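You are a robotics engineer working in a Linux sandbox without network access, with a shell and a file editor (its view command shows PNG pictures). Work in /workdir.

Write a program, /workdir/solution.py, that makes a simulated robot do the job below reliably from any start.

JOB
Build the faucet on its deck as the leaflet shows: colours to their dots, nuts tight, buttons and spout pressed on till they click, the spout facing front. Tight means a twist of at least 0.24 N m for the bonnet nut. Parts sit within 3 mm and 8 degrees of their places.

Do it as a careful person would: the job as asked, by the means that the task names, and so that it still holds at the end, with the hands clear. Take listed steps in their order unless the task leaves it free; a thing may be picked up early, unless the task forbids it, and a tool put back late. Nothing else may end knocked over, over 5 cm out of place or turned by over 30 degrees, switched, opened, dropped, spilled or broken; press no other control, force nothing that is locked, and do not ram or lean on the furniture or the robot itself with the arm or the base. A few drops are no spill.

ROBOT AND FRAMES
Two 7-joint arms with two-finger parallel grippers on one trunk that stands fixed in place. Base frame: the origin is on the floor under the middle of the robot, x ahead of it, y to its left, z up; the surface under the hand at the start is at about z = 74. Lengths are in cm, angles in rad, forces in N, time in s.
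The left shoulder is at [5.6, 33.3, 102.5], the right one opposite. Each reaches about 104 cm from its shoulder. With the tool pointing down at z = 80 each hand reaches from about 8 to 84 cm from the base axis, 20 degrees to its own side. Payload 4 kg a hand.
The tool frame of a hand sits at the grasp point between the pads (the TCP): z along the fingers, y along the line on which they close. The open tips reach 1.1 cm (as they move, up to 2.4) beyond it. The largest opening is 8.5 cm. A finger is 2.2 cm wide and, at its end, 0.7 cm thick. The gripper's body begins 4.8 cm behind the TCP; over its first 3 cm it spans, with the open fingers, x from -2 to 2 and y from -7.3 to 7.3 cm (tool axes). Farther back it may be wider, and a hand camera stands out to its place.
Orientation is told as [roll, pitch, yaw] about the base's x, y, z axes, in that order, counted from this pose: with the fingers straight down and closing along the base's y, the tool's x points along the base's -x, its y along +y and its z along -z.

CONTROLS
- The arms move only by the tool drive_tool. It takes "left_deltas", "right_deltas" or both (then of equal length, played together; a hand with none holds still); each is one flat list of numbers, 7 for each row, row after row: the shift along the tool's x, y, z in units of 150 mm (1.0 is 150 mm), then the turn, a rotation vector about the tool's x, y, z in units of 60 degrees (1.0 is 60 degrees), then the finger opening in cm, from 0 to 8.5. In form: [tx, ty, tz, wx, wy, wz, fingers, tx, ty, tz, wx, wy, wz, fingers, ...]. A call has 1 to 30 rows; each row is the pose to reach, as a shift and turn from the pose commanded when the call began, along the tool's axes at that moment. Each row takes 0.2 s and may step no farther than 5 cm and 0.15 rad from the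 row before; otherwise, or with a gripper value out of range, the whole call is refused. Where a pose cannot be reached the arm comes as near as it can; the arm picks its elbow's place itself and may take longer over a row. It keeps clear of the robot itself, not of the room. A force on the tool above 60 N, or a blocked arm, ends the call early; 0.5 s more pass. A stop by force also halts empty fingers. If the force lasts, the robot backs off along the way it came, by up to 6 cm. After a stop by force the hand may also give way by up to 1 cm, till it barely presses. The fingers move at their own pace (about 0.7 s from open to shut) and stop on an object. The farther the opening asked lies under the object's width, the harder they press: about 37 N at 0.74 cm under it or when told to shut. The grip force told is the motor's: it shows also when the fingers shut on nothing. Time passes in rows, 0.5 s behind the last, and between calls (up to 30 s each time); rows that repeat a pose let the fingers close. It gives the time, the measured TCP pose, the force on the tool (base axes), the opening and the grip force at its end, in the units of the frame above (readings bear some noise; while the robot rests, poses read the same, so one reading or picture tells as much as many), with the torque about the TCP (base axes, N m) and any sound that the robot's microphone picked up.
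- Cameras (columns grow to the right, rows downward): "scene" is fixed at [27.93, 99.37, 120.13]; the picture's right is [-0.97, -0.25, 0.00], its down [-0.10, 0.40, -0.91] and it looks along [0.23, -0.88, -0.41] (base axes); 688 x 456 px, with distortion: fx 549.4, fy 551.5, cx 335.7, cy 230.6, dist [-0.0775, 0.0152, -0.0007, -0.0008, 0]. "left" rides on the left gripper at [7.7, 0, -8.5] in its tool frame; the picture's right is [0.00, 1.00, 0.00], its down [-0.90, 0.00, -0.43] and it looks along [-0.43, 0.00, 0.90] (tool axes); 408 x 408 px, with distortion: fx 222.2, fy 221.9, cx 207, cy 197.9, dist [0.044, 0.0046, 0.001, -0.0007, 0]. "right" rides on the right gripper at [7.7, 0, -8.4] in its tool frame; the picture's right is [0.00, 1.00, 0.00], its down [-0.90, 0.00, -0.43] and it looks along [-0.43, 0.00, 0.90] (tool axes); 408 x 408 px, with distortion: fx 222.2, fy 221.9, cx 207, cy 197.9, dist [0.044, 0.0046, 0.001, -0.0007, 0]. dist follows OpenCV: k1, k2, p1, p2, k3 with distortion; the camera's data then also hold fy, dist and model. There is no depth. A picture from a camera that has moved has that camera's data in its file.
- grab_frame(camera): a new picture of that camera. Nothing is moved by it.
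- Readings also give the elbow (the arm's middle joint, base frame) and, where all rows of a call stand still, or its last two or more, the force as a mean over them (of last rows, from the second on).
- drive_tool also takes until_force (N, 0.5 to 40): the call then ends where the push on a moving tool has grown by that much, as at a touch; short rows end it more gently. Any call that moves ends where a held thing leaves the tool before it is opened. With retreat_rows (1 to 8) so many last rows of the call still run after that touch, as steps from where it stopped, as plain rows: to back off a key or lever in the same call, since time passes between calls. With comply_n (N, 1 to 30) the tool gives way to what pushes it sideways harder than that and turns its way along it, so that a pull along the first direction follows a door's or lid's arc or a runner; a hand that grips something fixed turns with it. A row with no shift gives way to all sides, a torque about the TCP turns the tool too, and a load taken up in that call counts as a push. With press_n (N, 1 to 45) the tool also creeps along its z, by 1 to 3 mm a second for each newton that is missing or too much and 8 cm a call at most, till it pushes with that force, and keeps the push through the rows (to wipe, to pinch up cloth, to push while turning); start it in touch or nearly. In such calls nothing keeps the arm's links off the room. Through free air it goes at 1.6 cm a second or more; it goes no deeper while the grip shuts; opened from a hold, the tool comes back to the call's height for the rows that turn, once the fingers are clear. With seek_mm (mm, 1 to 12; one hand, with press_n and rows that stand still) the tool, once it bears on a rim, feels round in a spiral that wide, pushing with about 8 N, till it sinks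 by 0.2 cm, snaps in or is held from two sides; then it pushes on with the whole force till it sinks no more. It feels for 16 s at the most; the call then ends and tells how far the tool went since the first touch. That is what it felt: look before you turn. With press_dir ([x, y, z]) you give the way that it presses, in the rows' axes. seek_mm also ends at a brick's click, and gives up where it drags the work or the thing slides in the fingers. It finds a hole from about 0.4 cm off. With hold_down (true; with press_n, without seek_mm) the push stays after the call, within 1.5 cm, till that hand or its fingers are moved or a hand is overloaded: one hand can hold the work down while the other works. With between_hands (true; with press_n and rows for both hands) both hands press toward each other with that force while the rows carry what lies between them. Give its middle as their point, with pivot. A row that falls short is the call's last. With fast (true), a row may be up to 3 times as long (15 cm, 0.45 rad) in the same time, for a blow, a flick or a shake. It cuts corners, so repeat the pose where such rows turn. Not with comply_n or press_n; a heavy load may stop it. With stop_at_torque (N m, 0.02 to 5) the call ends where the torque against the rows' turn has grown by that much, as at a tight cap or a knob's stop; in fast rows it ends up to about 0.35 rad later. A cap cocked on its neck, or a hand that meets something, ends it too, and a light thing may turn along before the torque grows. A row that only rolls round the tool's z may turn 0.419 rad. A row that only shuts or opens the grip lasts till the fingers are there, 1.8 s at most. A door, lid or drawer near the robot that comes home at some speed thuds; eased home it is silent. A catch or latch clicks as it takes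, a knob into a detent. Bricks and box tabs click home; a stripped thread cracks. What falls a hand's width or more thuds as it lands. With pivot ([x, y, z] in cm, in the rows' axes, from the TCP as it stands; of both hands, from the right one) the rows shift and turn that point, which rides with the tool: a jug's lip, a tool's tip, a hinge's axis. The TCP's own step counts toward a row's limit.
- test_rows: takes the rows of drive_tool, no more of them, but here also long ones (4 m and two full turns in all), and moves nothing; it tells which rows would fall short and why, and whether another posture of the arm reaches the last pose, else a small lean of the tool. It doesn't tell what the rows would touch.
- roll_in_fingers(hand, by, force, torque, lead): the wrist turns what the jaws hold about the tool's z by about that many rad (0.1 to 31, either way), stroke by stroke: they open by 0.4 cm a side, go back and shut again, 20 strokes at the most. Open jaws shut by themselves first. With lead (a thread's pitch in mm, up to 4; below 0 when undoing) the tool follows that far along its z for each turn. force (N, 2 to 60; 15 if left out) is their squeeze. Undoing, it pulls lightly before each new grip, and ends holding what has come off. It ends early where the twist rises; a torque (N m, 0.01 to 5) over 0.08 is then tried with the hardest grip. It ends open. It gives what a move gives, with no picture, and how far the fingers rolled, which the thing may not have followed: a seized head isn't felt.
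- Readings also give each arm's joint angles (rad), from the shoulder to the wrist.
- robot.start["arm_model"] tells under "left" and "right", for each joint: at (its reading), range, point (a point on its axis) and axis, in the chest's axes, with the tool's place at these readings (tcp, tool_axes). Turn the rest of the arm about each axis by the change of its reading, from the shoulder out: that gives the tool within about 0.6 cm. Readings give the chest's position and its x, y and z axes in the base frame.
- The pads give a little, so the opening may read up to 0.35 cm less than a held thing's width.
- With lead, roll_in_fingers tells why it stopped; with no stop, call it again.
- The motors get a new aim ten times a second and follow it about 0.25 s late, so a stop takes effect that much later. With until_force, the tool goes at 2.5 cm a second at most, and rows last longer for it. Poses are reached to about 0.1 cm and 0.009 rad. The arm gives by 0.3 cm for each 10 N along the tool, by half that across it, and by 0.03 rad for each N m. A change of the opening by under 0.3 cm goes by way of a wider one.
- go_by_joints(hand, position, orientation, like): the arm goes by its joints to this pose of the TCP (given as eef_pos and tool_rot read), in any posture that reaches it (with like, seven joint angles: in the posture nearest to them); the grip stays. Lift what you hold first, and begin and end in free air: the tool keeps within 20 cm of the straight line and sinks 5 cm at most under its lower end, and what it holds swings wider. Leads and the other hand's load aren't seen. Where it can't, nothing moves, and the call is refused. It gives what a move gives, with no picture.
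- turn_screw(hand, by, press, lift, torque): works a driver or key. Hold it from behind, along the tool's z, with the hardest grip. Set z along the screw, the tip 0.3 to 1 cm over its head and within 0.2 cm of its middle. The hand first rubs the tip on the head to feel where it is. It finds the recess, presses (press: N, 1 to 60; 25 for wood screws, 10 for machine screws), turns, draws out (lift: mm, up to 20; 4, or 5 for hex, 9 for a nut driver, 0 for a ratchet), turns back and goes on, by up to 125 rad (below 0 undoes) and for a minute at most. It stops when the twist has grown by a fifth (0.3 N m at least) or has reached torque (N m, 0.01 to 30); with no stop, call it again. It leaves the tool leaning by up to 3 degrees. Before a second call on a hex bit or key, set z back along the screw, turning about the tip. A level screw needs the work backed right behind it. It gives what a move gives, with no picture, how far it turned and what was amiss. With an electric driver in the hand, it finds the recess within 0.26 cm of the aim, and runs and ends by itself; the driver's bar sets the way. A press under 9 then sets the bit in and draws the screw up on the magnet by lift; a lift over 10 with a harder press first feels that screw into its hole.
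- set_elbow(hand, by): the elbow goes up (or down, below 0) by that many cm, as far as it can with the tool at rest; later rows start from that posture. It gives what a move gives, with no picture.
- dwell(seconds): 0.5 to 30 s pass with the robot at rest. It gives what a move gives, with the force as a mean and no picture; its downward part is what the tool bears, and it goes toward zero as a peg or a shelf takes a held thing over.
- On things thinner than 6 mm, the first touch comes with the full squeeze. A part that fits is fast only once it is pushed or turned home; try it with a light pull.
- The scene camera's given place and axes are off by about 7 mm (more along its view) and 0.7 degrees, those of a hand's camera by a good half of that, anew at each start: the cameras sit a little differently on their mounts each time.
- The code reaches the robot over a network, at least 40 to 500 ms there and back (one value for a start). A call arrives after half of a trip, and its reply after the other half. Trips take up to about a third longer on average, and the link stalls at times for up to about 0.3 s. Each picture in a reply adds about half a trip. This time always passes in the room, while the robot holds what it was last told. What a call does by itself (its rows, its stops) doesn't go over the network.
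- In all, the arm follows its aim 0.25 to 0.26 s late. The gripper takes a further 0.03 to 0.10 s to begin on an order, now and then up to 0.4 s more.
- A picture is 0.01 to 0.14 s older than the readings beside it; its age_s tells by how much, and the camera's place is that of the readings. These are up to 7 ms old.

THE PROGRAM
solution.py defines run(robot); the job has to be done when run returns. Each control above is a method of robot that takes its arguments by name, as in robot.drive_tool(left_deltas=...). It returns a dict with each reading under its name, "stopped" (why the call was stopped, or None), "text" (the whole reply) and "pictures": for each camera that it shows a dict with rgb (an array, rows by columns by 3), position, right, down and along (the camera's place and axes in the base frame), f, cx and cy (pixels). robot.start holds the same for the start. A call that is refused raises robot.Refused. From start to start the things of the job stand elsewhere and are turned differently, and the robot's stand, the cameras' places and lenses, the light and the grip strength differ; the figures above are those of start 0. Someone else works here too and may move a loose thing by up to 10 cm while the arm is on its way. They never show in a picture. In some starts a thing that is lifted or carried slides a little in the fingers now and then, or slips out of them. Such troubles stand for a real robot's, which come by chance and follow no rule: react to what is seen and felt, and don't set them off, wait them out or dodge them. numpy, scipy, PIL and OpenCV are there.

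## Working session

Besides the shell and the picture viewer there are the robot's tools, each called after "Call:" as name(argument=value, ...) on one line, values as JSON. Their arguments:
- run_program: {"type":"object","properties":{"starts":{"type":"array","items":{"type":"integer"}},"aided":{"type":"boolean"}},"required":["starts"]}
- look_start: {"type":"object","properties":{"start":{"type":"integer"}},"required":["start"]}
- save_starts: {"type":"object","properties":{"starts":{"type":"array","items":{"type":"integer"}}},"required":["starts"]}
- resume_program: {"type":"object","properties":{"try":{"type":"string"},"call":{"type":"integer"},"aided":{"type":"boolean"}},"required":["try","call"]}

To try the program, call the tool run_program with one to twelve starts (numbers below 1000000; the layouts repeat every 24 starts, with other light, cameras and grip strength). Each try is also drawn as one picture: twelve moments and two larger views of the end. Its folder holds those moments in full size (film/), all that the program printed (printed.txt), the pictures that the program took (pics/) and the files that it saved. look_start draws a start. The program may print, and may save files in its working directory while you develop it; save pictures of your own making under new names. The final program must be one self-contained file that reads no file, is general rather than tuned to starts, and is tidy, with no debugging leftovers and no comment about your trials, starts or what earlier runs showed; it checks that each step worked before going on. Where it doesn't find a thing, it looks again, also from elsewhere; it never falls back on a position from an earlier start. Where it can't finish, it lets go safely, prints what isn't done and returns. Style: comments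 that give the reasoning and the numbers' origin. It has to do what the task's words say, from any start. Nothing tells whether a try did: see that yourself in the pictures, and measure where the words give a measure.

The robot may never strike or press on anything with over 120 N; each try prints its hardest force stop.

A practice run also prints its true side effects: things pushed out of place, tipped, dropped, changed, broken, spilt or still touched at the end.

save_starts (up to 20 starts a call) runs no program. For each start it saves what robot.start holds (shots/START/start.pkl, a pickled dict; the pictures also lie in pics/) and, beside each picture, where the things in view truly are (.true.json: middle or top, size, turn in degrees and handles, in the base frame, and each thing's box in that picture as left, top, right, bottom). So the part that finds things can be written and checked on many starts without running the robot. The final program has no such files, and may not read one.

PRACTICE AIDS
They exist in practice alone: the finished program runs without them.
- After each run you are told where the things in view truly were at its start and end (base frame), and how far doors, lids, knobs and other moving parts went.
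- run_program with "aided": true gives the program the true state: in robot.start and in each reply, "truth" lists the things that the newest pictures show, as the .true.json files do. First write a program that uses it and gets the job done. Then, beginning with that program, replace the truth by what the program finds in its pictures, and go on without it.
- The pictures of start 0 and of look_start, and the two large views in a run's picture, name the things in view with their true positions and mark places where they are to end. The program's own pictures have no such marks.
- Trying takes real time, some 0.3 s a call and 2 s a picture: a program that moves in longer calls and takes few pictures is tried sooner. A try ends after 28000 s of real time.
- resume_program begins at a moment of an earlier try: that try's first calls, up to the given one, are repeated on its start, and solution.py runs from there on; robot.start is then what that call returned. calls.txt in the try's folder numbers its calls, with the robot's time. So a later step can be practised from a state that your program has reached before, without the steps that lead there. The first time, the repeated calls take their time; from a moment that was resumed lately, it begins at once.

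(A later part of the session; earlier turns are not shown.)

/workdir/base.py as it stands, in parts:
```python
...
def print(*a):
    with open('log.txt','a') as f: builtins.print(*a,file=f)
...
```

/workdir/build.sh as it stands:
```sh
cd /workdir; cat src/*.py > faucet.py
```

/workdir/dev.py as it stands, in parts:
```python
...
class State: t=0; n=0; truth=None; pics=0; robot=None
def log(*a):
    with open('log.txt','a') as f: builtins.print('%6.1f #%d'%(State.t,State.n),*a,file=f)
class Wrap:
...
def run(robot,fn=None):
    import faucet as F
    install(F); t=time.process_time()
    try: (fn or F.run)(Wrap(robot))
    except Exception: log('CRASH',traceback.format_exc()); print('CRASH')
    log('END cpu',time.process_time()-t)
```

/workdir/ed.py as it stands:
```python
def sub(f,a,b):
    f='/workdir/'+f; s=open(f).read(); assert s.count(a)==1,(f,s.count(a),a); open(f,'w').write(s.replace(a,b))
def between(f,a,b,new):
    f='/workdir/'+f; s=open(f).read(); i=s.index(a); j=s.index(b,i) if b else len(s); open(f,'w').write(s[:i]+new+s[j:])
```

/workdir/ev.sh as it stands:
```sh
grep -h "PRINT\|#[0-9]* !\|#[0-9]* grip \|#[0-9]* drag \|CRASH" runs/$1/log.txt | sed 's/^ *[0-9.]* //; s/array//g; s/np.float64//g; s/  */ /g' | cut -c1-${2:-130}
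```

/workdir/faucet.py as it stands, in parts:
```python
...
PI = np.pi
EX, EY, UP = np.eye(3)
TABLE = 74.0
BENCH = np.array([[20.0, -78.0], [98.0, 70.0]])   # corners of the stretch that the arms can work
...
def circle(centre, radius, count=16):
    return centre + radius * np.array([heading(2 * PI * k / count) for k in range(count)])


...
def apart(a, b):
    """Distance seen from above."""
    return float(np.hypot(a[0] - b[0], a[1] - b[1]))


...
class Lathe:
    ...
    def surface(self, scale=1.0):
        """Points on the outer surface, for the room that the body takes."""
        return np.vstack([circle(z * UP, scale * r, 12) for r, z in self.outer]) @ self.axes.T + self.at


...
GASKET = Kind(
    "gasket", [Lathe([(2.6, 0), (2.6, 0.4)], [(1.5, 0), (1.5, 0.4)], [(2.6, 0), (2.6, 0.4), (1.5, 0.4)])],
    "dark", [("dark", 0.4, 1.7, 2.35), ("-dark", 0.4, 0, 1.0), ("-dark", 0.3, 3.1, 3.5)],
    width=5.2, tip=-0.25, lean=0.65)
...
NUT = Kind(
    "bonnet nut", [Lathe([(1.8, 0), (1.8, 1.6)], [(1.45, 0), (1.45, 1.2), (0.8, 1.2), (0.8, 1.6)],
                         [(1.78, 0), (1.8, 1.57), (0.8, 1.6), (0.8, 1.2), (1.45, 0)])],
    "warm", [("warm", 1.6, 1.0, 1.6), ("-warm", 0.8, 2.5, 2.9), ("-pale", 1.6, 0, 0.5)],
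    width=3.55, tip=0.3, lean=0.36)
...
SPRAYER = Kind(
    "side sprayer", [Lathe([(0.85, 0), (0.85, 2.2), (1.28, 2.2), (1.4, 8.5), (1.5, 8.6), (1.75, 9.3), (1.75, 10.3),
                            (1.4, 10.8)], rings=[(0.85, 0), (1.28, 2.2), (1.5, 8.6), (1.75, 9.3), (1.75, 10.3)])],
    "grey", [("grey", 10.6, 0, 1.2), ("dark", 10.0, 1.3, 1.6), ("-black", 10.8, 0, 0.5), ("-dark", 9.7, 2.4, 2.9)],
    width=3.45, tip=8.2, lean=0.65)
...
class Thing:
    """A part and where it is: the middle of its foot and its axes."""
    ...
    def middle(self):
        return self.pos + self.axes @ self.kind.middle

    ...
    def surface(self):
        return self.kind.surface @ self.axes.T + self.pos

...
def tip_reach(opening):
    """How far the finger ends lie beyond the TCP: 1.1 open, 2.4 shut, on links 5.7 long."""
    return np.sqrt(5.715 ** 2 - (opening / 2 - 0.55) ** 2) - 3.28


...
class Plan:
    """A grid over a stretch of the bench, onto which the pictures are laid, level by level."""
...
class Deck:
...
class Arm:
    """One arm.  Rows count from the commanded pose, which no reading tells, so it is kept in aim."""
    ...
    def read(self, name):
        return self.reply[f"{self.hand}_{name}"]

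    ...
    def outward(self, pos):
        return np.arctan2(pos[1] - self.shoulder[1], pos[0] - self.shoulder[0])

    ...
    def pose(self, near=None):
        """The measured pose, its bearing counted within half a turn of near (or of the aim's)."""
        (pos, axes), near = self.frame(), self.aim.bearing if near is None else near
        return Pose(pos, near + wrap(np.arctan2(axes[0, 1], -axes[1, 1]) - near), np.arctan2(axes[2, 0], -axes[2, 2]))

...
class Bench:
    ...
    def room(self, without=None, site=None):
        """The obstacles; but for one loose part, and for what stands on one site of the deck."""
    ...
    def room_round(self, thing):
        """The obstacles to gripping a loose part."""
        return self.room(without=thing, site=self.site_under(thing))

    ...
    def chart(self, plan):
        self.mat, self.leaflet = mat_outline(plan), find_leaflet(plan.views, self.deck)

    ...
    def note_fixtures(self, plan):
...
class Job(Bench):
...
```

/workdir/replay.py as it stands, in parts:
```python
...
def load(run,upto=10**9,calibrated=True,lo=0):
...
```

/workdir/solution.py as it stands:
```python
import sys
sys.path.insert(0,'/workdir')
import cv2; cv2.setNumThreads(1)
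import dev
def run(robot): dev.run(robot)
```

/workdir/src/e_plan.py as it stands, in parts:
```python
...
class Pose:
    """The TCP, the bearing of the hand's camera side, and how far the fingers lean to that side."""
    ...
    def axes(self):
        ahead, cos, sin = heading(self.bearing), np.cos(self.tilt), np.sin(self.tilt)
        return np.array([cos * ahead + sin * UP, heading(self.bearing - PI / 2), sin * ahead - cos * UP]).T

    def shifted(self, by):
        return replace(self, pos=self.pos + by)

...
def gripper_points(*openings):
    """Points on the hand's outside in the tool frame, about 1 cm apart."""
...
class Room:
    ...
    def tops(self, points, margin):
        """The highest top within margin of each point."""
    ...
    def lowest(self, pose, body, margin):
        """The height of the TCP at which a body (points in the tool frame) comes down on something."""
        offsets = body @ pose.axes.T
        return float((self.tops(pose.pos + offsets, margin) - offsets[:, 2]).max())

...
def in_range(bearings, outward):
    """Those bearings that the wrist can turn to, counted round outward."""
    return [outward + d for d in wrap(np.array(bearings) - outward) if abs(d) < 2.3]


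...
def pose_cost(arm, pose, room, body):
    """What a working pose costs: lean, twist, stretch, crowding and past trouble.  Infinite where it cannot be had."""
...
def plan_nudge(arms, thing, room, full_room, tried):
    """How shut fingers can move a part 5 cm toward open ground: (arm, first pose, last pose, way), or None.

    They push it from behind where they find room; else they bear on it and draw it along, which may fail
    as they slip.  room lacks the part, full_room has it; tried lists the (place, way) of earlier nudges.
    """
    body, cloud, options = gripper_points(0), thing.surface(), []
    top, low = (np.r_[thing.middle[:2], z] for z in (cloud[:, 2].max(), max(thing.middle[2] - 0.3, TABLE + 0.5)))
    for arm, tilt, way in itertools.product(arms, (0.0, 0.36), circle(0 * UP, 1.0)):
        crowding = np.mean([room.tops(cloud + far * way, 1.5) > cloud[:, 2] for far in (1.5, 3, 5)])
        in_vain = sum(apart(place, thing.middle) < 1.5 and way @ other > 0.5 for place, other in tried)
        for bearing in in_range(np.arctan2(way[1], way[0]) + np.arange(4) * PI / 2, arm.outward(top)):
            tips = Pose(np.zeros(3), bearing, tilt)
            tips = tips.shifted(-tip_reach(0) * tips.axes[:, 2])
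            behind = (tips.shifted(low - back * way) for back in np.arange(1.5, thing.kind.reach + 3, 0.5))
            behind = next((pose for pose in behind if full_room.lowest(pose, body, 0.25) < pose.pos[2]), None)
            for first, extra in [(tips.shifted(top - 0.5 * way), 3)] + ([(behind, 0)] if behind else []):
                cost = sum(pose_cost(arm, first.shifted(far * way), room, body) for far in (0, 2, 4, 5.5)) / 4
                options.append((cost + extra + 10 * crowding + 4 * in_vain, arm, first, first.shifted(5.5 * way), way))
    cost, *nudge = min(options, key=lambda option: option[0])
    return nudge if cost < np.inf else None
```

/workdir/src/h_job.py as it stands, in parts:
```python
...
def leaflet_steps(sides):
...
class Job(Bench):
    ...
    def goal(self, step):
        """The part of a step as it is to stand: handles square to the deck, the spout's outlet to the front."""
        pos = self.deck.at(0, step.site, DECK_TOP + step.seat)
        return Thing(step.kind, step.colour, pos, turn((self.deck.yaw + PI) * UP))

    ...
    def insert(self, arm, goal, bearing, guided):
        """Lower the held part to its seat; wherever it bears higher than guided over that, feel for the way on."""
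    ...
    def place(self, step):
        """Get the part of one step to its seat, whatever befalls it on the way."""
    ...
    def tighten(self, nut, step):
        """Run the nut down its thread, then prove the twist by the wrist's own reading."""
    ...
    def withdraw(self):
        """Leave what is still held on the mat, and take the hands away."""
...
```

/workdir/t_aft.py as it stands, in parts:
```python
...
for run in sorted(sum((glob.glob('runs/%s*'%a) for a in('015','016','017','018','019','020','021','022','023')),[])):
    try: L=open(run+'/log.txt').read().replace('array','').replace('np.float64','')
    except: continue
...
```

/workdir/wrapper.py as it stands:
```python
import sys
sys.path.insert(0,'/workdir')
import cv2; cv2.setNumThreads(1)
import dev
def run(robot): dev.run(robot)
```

```bash
cd /workdir; cat >> dev.py <<'EOF'
def kinds(F): return {k.name:k for k in [k for k,c,n in F.KIT]+[F.SPOUT]}
def dump(F,obj,name):
    class P(pickle.Pickler):
        def persistent_id(s,o):
            if isinstance(o,F.Kind): return o.name
            if isinstance(o,Wrap): return 'robot'
            if isinstance(o,dict) and 'time_s' in o: return 'reply'
    with open(name,'wb') as f: P(f).dump(obj)
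def restore(F,name,robot=None):
    class U(pickle.Unpickler):
        def persistent_load(s,k): return robot if k=='robot' else (robot and robot.start) if k=='reply' else kinds(F)[k]
    return U(open(name,'rb')).load()
def keep_states(F):
    search=F.Job.search; place=F.Job.place
    def s(job,part): dump(F,(job,part),'state%04d.pkl'%State.n); return search(job,part)
    def p(job,step): dump(F,(job,None),'state%04d.pkl'%State.n); return place(job,step)
    F.Job.search=s; F.Job.place=p
EOF
sed -i 's/    install(F); t=time.process_time()/    install(F); keep_states(F); t=time.process_time()/' dev.py
cat > wrapper_resume.py <<'EOF'
import sys
sys.path.insert(0,'/workdir')
import cv2; cv2.setNumThreads(1)
import dev, faucet as F, numpy as np
exec(open('/workdir/resumecfg.py').read())
def go(robot):
    j,part=dev.restore(F,STATE,robot); dev.State.n=int(STATE[-8:-4])
    steps=F.leaflet_steps(j.deck.sides)[len(j.mounted):][:COUNT]
    if part:
        choose=j.choose
        def first(step): j.choose=choose; return part
        F.Job.choose=lambda s,step,c=F.Job.choose,q=[part]: q.pop() if q else c(s,step)
    try:
        for step in steps:
            j.mirages.clear()
            j.place(step)
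            if step.kind is F.NUT: j.tighten(j.mounted[-1],step)
            dev.log('!STEP ok',step); [a.balked.clear() for a in j.arms]
    except F.GiveUp as e: dev.log('!giveup',e)
    j.withdraw()
def run(robot): dev.run(robot,go)
EOF
cat > mkstate.py <<'EOF'
from replay import *
import dev,ast
run,n='runs/025_start111',541
L=open(run+'/log.txt').read().replace('np.float64','').replace('array','')
m=re.search(r'deck Deck\(pos=\(\[(.*?)\]\), yaw=\((.*?)\), sides=(.*)\)',L)
j=Job.__new__(Job); j.deck=Deck(np.array([float(x) for x in m.group(1).split(',')]),float(m.group(2)),ast.literal_eval(m.group(3)))
V=load(run,45); plan=Plan(V[:20],*BENCH); j.chart(plan); j.loose=[]; j.mirages=[]; j.nudges=[]
for m in re.finditer(r'stock gasket \S+ \[(.*?)\]',L): j.loose.append(Thing(GASKET,None,np.array(m.group(1).split(),float),np.eye(3)))
for m in re.finditer(r'stock bonnet nut \S+ \[(.*?)\]',L): j.loose.append(Thing(NUT,None,np.array(m.group(1).split(),float),np.eye(3)))
j.peg=np.array(re.search(r'plan spout \[(.*?)\]',L).group(1).split(),float); j.note_fixtures(plan); j.loose=[]
print([(o.min(0)[:2],o.max(0)[:2],z) for o,z in j.fixtures])
S=leaflet_steps(j.deck.sides); j.mounted=[j.goal(s) for s in S[:-1]]; j.arms=[]
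V=load(run,300); R=dev.Wrap.__new__(dev.Wrap)
for h,s in(('left',1),('right',-1)):
    a=Arm.__new__(Arm); a.hand,a.side=h,s; a.shoulder=np.array([5.6,33.3*s,102.48]); a.balked=[]; a.rest=Pose(np.array([42.0,52.0*s,TABLE+26]),0.0)
    a.robot=R; a.reply={'time_s':0}; a.held=None; a.heard=''; a.gripped_at=0; a.camera=[v for v in V if v.d['hand']==h][-1].camera; a.opening=2.0
    a.aim=a.goal=a.rest if s>0 else Pose(np.array([57.32,-25.0,91.98]),0.69,0.5); j.arms.append(a)
dev.dump(F,(j,Thing(SPRAYER,None,np.array([57.9,-24.7,81.]),np.eye(3))),run+'/state%04d.pkl'%n)
EOF
python3 mkstate.py | sed 's/array//g'; sed -n '539,543p' runs/025_start111/calls.txt; printf "STATE='/workdir/runs/025_start111/state0541.pkl'\nCOUNT=1\n" > resumecfg.py; cp wrapper_resume.py solution.py
```

```text
[(([ 81.08, -52.94]), ([ 82.28, -51.74]), 78.6), (([ 66.02, -22.49]), ([76.48,  3.19]), 74.6), (([ 57.6, -45.2]), ([ 62.6, -31.6]), 76.4), (([ 74.4, -55.2]), ([ 84.8, -49.2]), 75.1), (([57.8, 15.2]), ([62.4, 27.8]), 76.4)]
539 1226.2 s drive_tool
540 1226.4 s grab_frame
541 1230.7 s drive_tool
542 1234.0 s drive_tool
543 1234.2 s grab_frame
```

Call:
resume_program(try="runs/025_start111", call=541, aided=true)

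```text
start 111: the program ran to its end; ended at 2135 s after 296 calls; force stops 0; side effects: none; picture: runs/026_start111/film.png
truly, at the start (base frame, cm): faucet display deck middle [58.2, -9.9, 78.7], turned -92.0 degrees; base gasket middle [72.9, -1.0, 75.6], turned -101.0 degrees; base gasket middle [71.3, -9.6, 75.6], turned -101.0 degrees; base gasket middle [69.7, -18.3, 75.6], turned -101.0 degrees; red cartridge middle [71.2, 12.2, 77.6], turned 139.0 degrees; valve cover middle [50.7, 19.8, 76.3], turned -46.0 degrees; cross handle middle [73.6, -36.4, 75.0], turned 9.0 degrees; blue cartridge middle [47.6, 26.8, 77.6], turned 58.0 degrees; valve cover middle [80.1, 29.2, 76.3], turned 152.0 degrees; cross handle middle [46.4, -33.8, 75.0], turned -94.0 degrees; spout flange middle [47.5, -51.3, 74.7], turned 126.0 degrees; swivel bush middle [70.8, -28.3, 75.0], turned 180.0 degrees; sprayer collar middle [64.4, -53.2, 75.5], turned -174.0 degrees; side sprayer middle [87.9, -38.7, 79.4], turned -134.0 degrees; bonnet nut middle [77.8, 19.9, 74.8], turned -11.0 degrees; red index button middle [63.8, 39.7, 74.7], turned 158.0 degrees
truly, at the end (base frame, cm): faucet display deck middle [58.2, -9.9, 78.7], turned -92.0 degrees; base gasket middle [58.4, -5.9, 77.6], turned -92.0 degrees; base gasket middle [58.7, 4.2, 77.6], turned -96.0 degrees; red cartridge middle [58.7, 4.2, 81.8], turned 128.0 degrees; valve cover middle [58.6, 4.4, 80.1], turned -43.0 degrees; cross handle middle [58.1, -16.2, 83.5], turned 87.0 degrees; blue cartridge middle [58.1, -16.2, 81.8], turned 22.0 degrees; valve cover middle [58.1, -16.1, 80.1], turned 135.0 degrees; cross handle middle [58.7, 4.2, 83.5], turned -91.0 degrees; spout flange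 middle [58.4, -5.9, 78.5], turned -168.0 degrees; sprayer collar middle [57.8, -24.8, 77.1], turned -112.0 degrees; side sprayer middle [57.8, -24.8, 81.6], turned 96.0 degrees; bonnet nut middle [58.1, -16.1, 80.4], turned -62.0 degrees; red index button middle [58.7, 4.2, 85.2], turned 123.0 degrees; bonnet nut middle [58.6, 4.3, 80.4], turned 72.0 degrees; blue index button middle [58.1, -16.2, 85.2], turned 35.0 degrees
```

```bash
cd /workdir; sh ev.sh 026_start111 190; ls runs/026_start111/*.pkl | wc -l
```

```text
#561 !found side sprayer [ 63.33 -30.47 75.74] lean 82 true [(([ 0.17, -0.03, -0.24]), 87)]
#561 drag side sprayer right Pose(pos=([ 69.8 , -27.79, 77.85]), bearing=(-1.1780972450961729), tilt=0.0) Pose(pos=([ 64.71, -29.9 , 77.85]), bearing=(-1.1780972450961729), tilt=0.0)
#586 !found side sprayer [ 60.61 -31.14 75.5 ] lean 85 true [(([ 0.09, -0.06, -0. ]), 87)]
#586 drag side sprayer right Pose(pos=([ 60.42, -30.68, 80.01]), bearing=(0.39269908169872425), tilt=0.0) Pose(pos=([ 62.53, -35.76, 80.01]), bearing=(0.39269908169872425), tilt=0.0)
#611 !found side sprayer [ 60.58 -31.12 75.56] lean 87 true [(([ 0.12, -0.08, -0.06]), 87)]
#611 drag side sprayer right Pose(pos=([ 60.93, -30.77, 79.95]), bearing=(0.7853981633974483), tilt=0.0) Pose(pos=([ 57.04, -34.66, 79.95]), bearing=(0.7853981633974483), tilt=0.0)
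#636 !found side sprayer [ 60.06 -31.16 75.57] lean 87 true [(([ 0.14, -0.04, -0.07]), 87)]
#636 drag side sprayer right Pose(pos=([ 59.56, -31.16, 79.95]), bearing=(-1.942890293094024e-16), tilt=0.0) Pose(pos=([ 65.06, -31.16, 79.95]), bearing=(-1.942890293094024e-16), tilt=0.0)
#661 !found side sprayer [ 60.35 -31.16 75.55] lean 86 true [(([ 0.15, -0.04, -0.05]), 87)]
#661 drag side sprayer right Pose(pos=([ 60.16, -31.62, 79.97]), bearing=(-0.3926990816987246), tilt=0.0) Pose(pos=([ 62.26, -26.54, 79.97]), bearing=(-0.3926990816987246), tilt=0.0)
#686 !found side sprayer [ 60.49 -31.17 75.47] lean 86 true [(([ 0.01, -0.03, 0.03]), 87)]
#686 drag side sprayer right Pose(pos=([ 60.95, -31.36, 79.92]), bearing=(1.1780972450961724), tilt=0.0) Pose(pos=([ 55.87, -29.26, 79.92]), bearing=(1.1780972450961724), tilt=0.0)
#711 !found side sprayer [ 56.49 -29.9 75.49] lean 86 true [(([ 0.11, -0. , 0.01]), 87)]
#711 drag side sprayer right Pose(pos=([ 56.96, -29.7 , 79.97]), bearing=(0.3926990816987237), tilt=0.0) Pose(pos=([ 51.88, -31.81, 79.97]), bearing=(0.3926990816987237), tilt=0.0)
#736 !found side sprayer [ 52.34 -31.69 75.49] lean 86 true [(([ 0.16, -0.01, 0.01]), 87)]
#746 grip side sprayer 3.4 42.7 [ 0.1 -0.03 -0.02] 0.03 0.04999999999999993
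#775 !found side sprayer [ 47.94 -32.87 75.49] lean 86 true [(([-0.04, -0.03, 0.01]), 87)]
#785 grip side sprayer 3.42 42.9 [-0.02 0.05 0.1 ] -0.93 -0.45
#815 !found side sprayer [ 48.11 -33.07 79.4 ] lean 0 true [(([-0.01, -0.03, 0. ]), 0)]
#822 grip side sprayer 3.48 42.9 [-0.01 0.04 0.09] 0.01 0.0
#836 !STEP ok side sprayer at the sprayer hole
102
```

```bash
cd /workdir; export OMP_NUM_THREADS=1; cat > /tmp/e.py <<'EOF'
import sys; sys.path.insert(0,'/workdir')
from ed import *
sub('src/e_plan.py','''        crowding = np.mean([room.tops(cloud + far * way, 1.5) > cloud[:, 2] for far in (1.5, 3, 5)])
''','''        blocked = np.mean([room.tops(cloud + far * way, 0) > cloud[:, 2] + 0.3 for far in (1, 2, 3, 4)])
        crowded = np.mean([room.tops(cloud + far * way, 2.5) > cloud[:, 2] + 0.3 for far in (5, 9)])
''')
sub('src/e_plan.py','''                options.append((cost + extra + 10 * crowding + 4 * in_vain, arm, first, first.shifted(5.5 * way), way))
''','''                cost += extra + 40 * blocked + 8 * crowded + 3 * in_vain
                options.append((cost, arm, first, first.shifted(5.5 * way), way))
''')
sub('src/e_plan.py','''    body, cloud, options = gripper_points(0), thing.surface(), []
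''','''    body, cloud, options = gripper_points(0), thing.surface(), []
    cloud = np.vstack([cloud] + [cloud[12:] + share * (cloud[:-12] - cloud[12:]) for share in (1 / 3, 2 / 3)])
''')
EOF
python3 /tmp/e.py; sh build.sh; cat > t_nud.py <<'EOF'
from replay import *
import dev
for f in sorted(glob.glob('runs/026_start111/state*.pkl'))[1:9]:
    j,th=dev.restore(F,f)
    if th is None: continue
    j.loose.append(th); p=plan_nudge(j.arms,th,j.room_round(th),j.room(),[])
    print(f[-8:-4],th.middle,th.axes[:,2],p and (p[1].pos,p[3]))
EOF
python3 t_nud.py;  python3 t_plan.py 0 1 17 21 119 137 | sed 's/array//g; s/np.float64//g'
```

```text
0566 [ 63.33 -30.47  75.74] [-0.99  0.02  0.12] (array([ 69.8 , -27.79,  77.85]), array([-0.92, -0.38,  0.  ]))
0591 [ 60.61 -31.14  75.5 ] [-0.97  0.22  0.07] (array([ 60.11, -31.14,  80.01]), array([1., 0., 0.]))
0616 [ 60.58 -31.12  75.56] [-0.97  0.22  0.05] (array([ 60.08, -31.12,  79.95]), array([1., 0., 0.]))
0641 [ 60.06 -31.16  75.57] [-0.98  0.22  0.05] (array([ 59.56, -31.16,  79.95]), array([1., 0., 0.]))
0666 [ 60.35 -31.16  75.55] [-0.97  0.22  0.05] (array([ 59.85, -31.16,  79.97]), array([1., 0., 0.]))
0691 [ 60.49 -31.17  75.47] [-0.97  0.22  0.07] (array([ 59.99, -31.17,  79.92]), array([1., 0., 0.]))
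0716 [ 56.49 -29.9   75.49] [-1.   -0.03  0.07] (array([ 56.96, -29.7 ,  79.97]), array([-0.92, -0.38,  0.  ]))
0755 [ 48.03 -33.02  75.62] [ 0.59 -0.8   0.12] (array([ 48.03, -27.52,  77.73]), array([-0., -1.,  0.]))
0 gasket NONE lean 8 at [65.63 -8.04 74.61] move gasket drag Pose(pos=([65.63, -7.54, 77.62]), bearing=(-1.6653345369377348e-16), tilt=0.0) [ 0.  -5.5  0. ] 0s
1 gasket NONE lean 7 at [65.7  -7.07 74.9 ] drag Pose(pos=([65.7 , -7.57, 77.84]), bearing=(-3.885780586188048e-16), tilt=0.0) [0.  5.5 0. ] 0s
17 red cartridge NONE lean 101 at [61.06 11.72 75.04] drag Pose(pos=([56.06, 11.72, 77.15]), bearing=(-1.6653345369377348e-16), tilt=0.0) [5.5 0.  0. ] 0s
21 red index button NONE lean 66 at [57.91  9.6  76.87] drag Pose(pos=([58.26,  9.25, 80.29]), bearing=(0.7853981633974481), tilt=0.0) [-3.89  3.89  0.  ] 0s
119 spout NONE lean 93 at [ 52.57 -22.48  75.25] move sprayer collar drag Pose(pos=([ 52.76, -22.02,  79.37]), bearing=(-0.392699081698725), tilt=0.0) [-2.1  -5.08  0.  ] 0s
137 side sprayer NONE lean 90 at [ 55.2  -18.88  75.05] drag Pose(pos=([ 62.2 , -18.88,  77.16]), bearing=(-3.885780586188048e-16), tilt=0.0) [-5.5  0.   0. ] 0s
6 cases 0 direct 6 none
```

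```bash
cd /workdir; export OMP_NUM_THREADS=1; cat > t_nud2.py <<'EOF'
from replay import *
import dev
j,th=dev.restore(F,'runs/026_start111/state0591.pkl'); j.loose.append(th); room=j.room_round(th); cloud=th.surface()
cloud = np.vstack([cloud] + [cloud[12:] + share * (cloud[:-12] - cloud[12:]) for share in (1 / 3, 2 / 3)])
for way in circle(0*UP,1.0):
    blocked = np.mean([room.tops(cloud + far * way, 0) > cloud[:, 2] + 0.3 for far in (1, 2, 3, 4)])
    crowded = np.mean([room.tops(cloud + far * way, 2.5) > cloud[:, 2] + 0.3 for far in (5, 9)])
    arm=j.arms[1]; top=np.r_[th.middle[:2],cloud[:,2].max()]; cs=[]
    for bearing in in_range(np.arctan2(way[1], way[0]) + np.arange(4) * PI / 2, arm.outward(top)):
        tips = Pose(np.zeros(3), bearing, 0); first = tips.shifted(-tip_reach(0) * tips.axes[:, 2]+top-0.5*way)
        cs.append(sum(pose_cost(arm, first.shifted(far * way), room, gripper_points(0)) for far in (0, 2, 4, 5.5)) / 4)
    print(way[:2],'%.2f %.2f'%(blocked,crowded),np.array(cs))
EOF
python3 t_nud2.py
```

```text
[1. 0.] 0.11 0.31 [0.3  0.53 0.54]
[0.92 0.38] 0.18 0.48 [0.35 0.58 0.48]
[0.71 0.71] 0.27 0.61 [0.4  0.42]
[0.38 0.92] 0.37 0.78 [0.56 0.7  0.46]
[0. 1.] 0.38 0.99 [inf inf inf]
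[-0.38  0.92] 0.39 0.95 [inf inf inf]
[-0.71  0.71] 0.29 0.83 [inf inf]
[-0.92  0.38] 0.20 0.65 [0.68 0.62 0.55]
[-1.  0.] 0.15 0.40 [0.52 0.28 0.51]
[-0.92 -0.38] 0.21 0.34 [0.46 0.33 0.57]
[-0.71 -0.71] 0.18 0.32 [0.4 0.4]
[-0.38 -0.92] 0.11 0.42 [0.58 0.34 0.46]
[-0. -1.] 0.09 0.61 [0.52 0.29 0.52]
[ 0.38 -0.92] 0.18 0.39 [0.47 0.35 0.59]
[ 0.71 -0.71] 0.20 0.37 [0.41 0.41]
[ 0.92 -0.38] 0.15 0.30 [0.36 0.47 0.6 ]
```

```bash
cd /workdir; export OMP_NUM_THREADS=1; cat > /tmp/e.py <<'EOF'
import sys; sys.path.insert(0,'/workdir')
from ed import *
between('src/e_plan.py','def plan_nudge(',None,'''def plan_nudge(arms, thing, room, full_room, tried):
    """How shut fingers can move a part 5 cm toward open ground: (arm, first pose, last pose, way), or None.

    They push it from behind where they find room; else they bear on it and draw it along, best toward its
    highest piece, where they catch.  room lacks the part, full_room has it; tried lists earlier (place, way).
    """
    body, rings, options = gripper_points(0), thing.surface(), []
    cloud = np.vstack([rings] + [rings[12:] + share * (rings[:-12] - rings[12:]) for share in (1 / 3, 2 / 3)])
    uphill = (rings[np.argmax(rings[:, 2])] - thing.middle) / thing.kind.reach
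    top, low = (np.r_[thing.middle[:2], z] for z in (rings[:, 2].max(), max(thing.middle[2] - 0.3, TABLE + 0.5)))
    for arm, tilt, way in itertools.product(arms, (0.0, 0.36), circle(0 * UP, 1.0)):
        blocked = np.mean([room.tops(cloud + far * way, 0) > cloud[:, 2] + 0.3 for far in (1, 2, 3, 4)])
        crowded = np.mean([room.tops(cloud + far * way, 2.5) > cloud[:, 2] + 0.3 for far in (5, 9)])
        in_vain = sum(apart(place, thing.middle) < 1.5 and way @ other > 0.5 for place, other in tried)
        for bearing in in_range(np.arctan2(way[1], way[0]) + np.arange(4) * PI / 2, arm.outward(top)):
            tips = Pose(np.zeros(3), bearing, tilt)
            tips = tips.shifted(-tip_reach(0) * tips.axes[:, 2])
            behind = (tips.shifted(low - back * way) for back in np.arange(1.5, thing.kind.reach + 3, 0.5))
            behind = next((pose for pose in behind if full_room.lowest(pose, body, 0.25) < pose.pos[2]), None)
            starts = [(tips.shifted(top - 0.5 * way), 3 - 2.5 * way @ uphill)] + ([(behind, 0)] if behind else [])
            for first, slippery in starts:
                cost = sum(pose_cost(arm, first.shifted(far * way), room, body) for far in (0, 2, 4, 5.5)) / 4
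                cost += slippery + 40 * blocked + 8 * crowded + 3 * in_vain
                options.append((cost, arm, first, first.shifted(5.5 * way), way))
    cost, *nudge = min(options, key=lambda option: option[0])
    return nudge if cost < np.inf else None
''')
EOF
python3 /tmp/e.py; sh build.sh; python3 t_nud.py; cp wrapper.py solution.py
```

```text
0566 [ 63.33 -30.47  75.74] [-0.99  0.02  0.12] (array([ 69.8 , -27.79,  77.85]), array([-0.92, -0.38,  0.  ]))
0591 [ 60.61 -31.14  75.5 ] [-0.97  0.22  0.07] (array([ 61.11, -31.14,  80.01]), array([-1.,  0.,  0.]))
0616 [ 60.58 -31.12  75.56] [-0.97  0.22  0.05] (array([ 61.08, -31.12,  79.95]), array([-1.,  0.,  0.]))
0641 [ 60.06 -31.16  75.57] [-0.98  0.22  0.05] (array([ 60.56, -31.16,  79.95]), array([-1.,  0.,  0.]))
0666 [ 60.35 -31.16  75.55] [-0.97  0.22  0.05] (array([ 60.85, -31.16,  79.97]), array([-1.,  0.,  0.]))
0691 [ 60.49 -31.17  75.47] [-0.97  0.22  0.07] (array([ 60.99, -31.17,  79.92]), array([-1.,  0.,  0.]))
0716 [ 56.49 -29.9   75.49] [-1.   -0.03  0.07] (array([ 56.96, -29.7 ,  79.97]), array([-0.92, -0.38,  0.  ]))
0755 [ 48.03 -33.02  75.62] [ 0.59 -0.8   0.12] (array([ 48.03, -27.52,  77.73]), array([-0., -1.,  0.]))
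```

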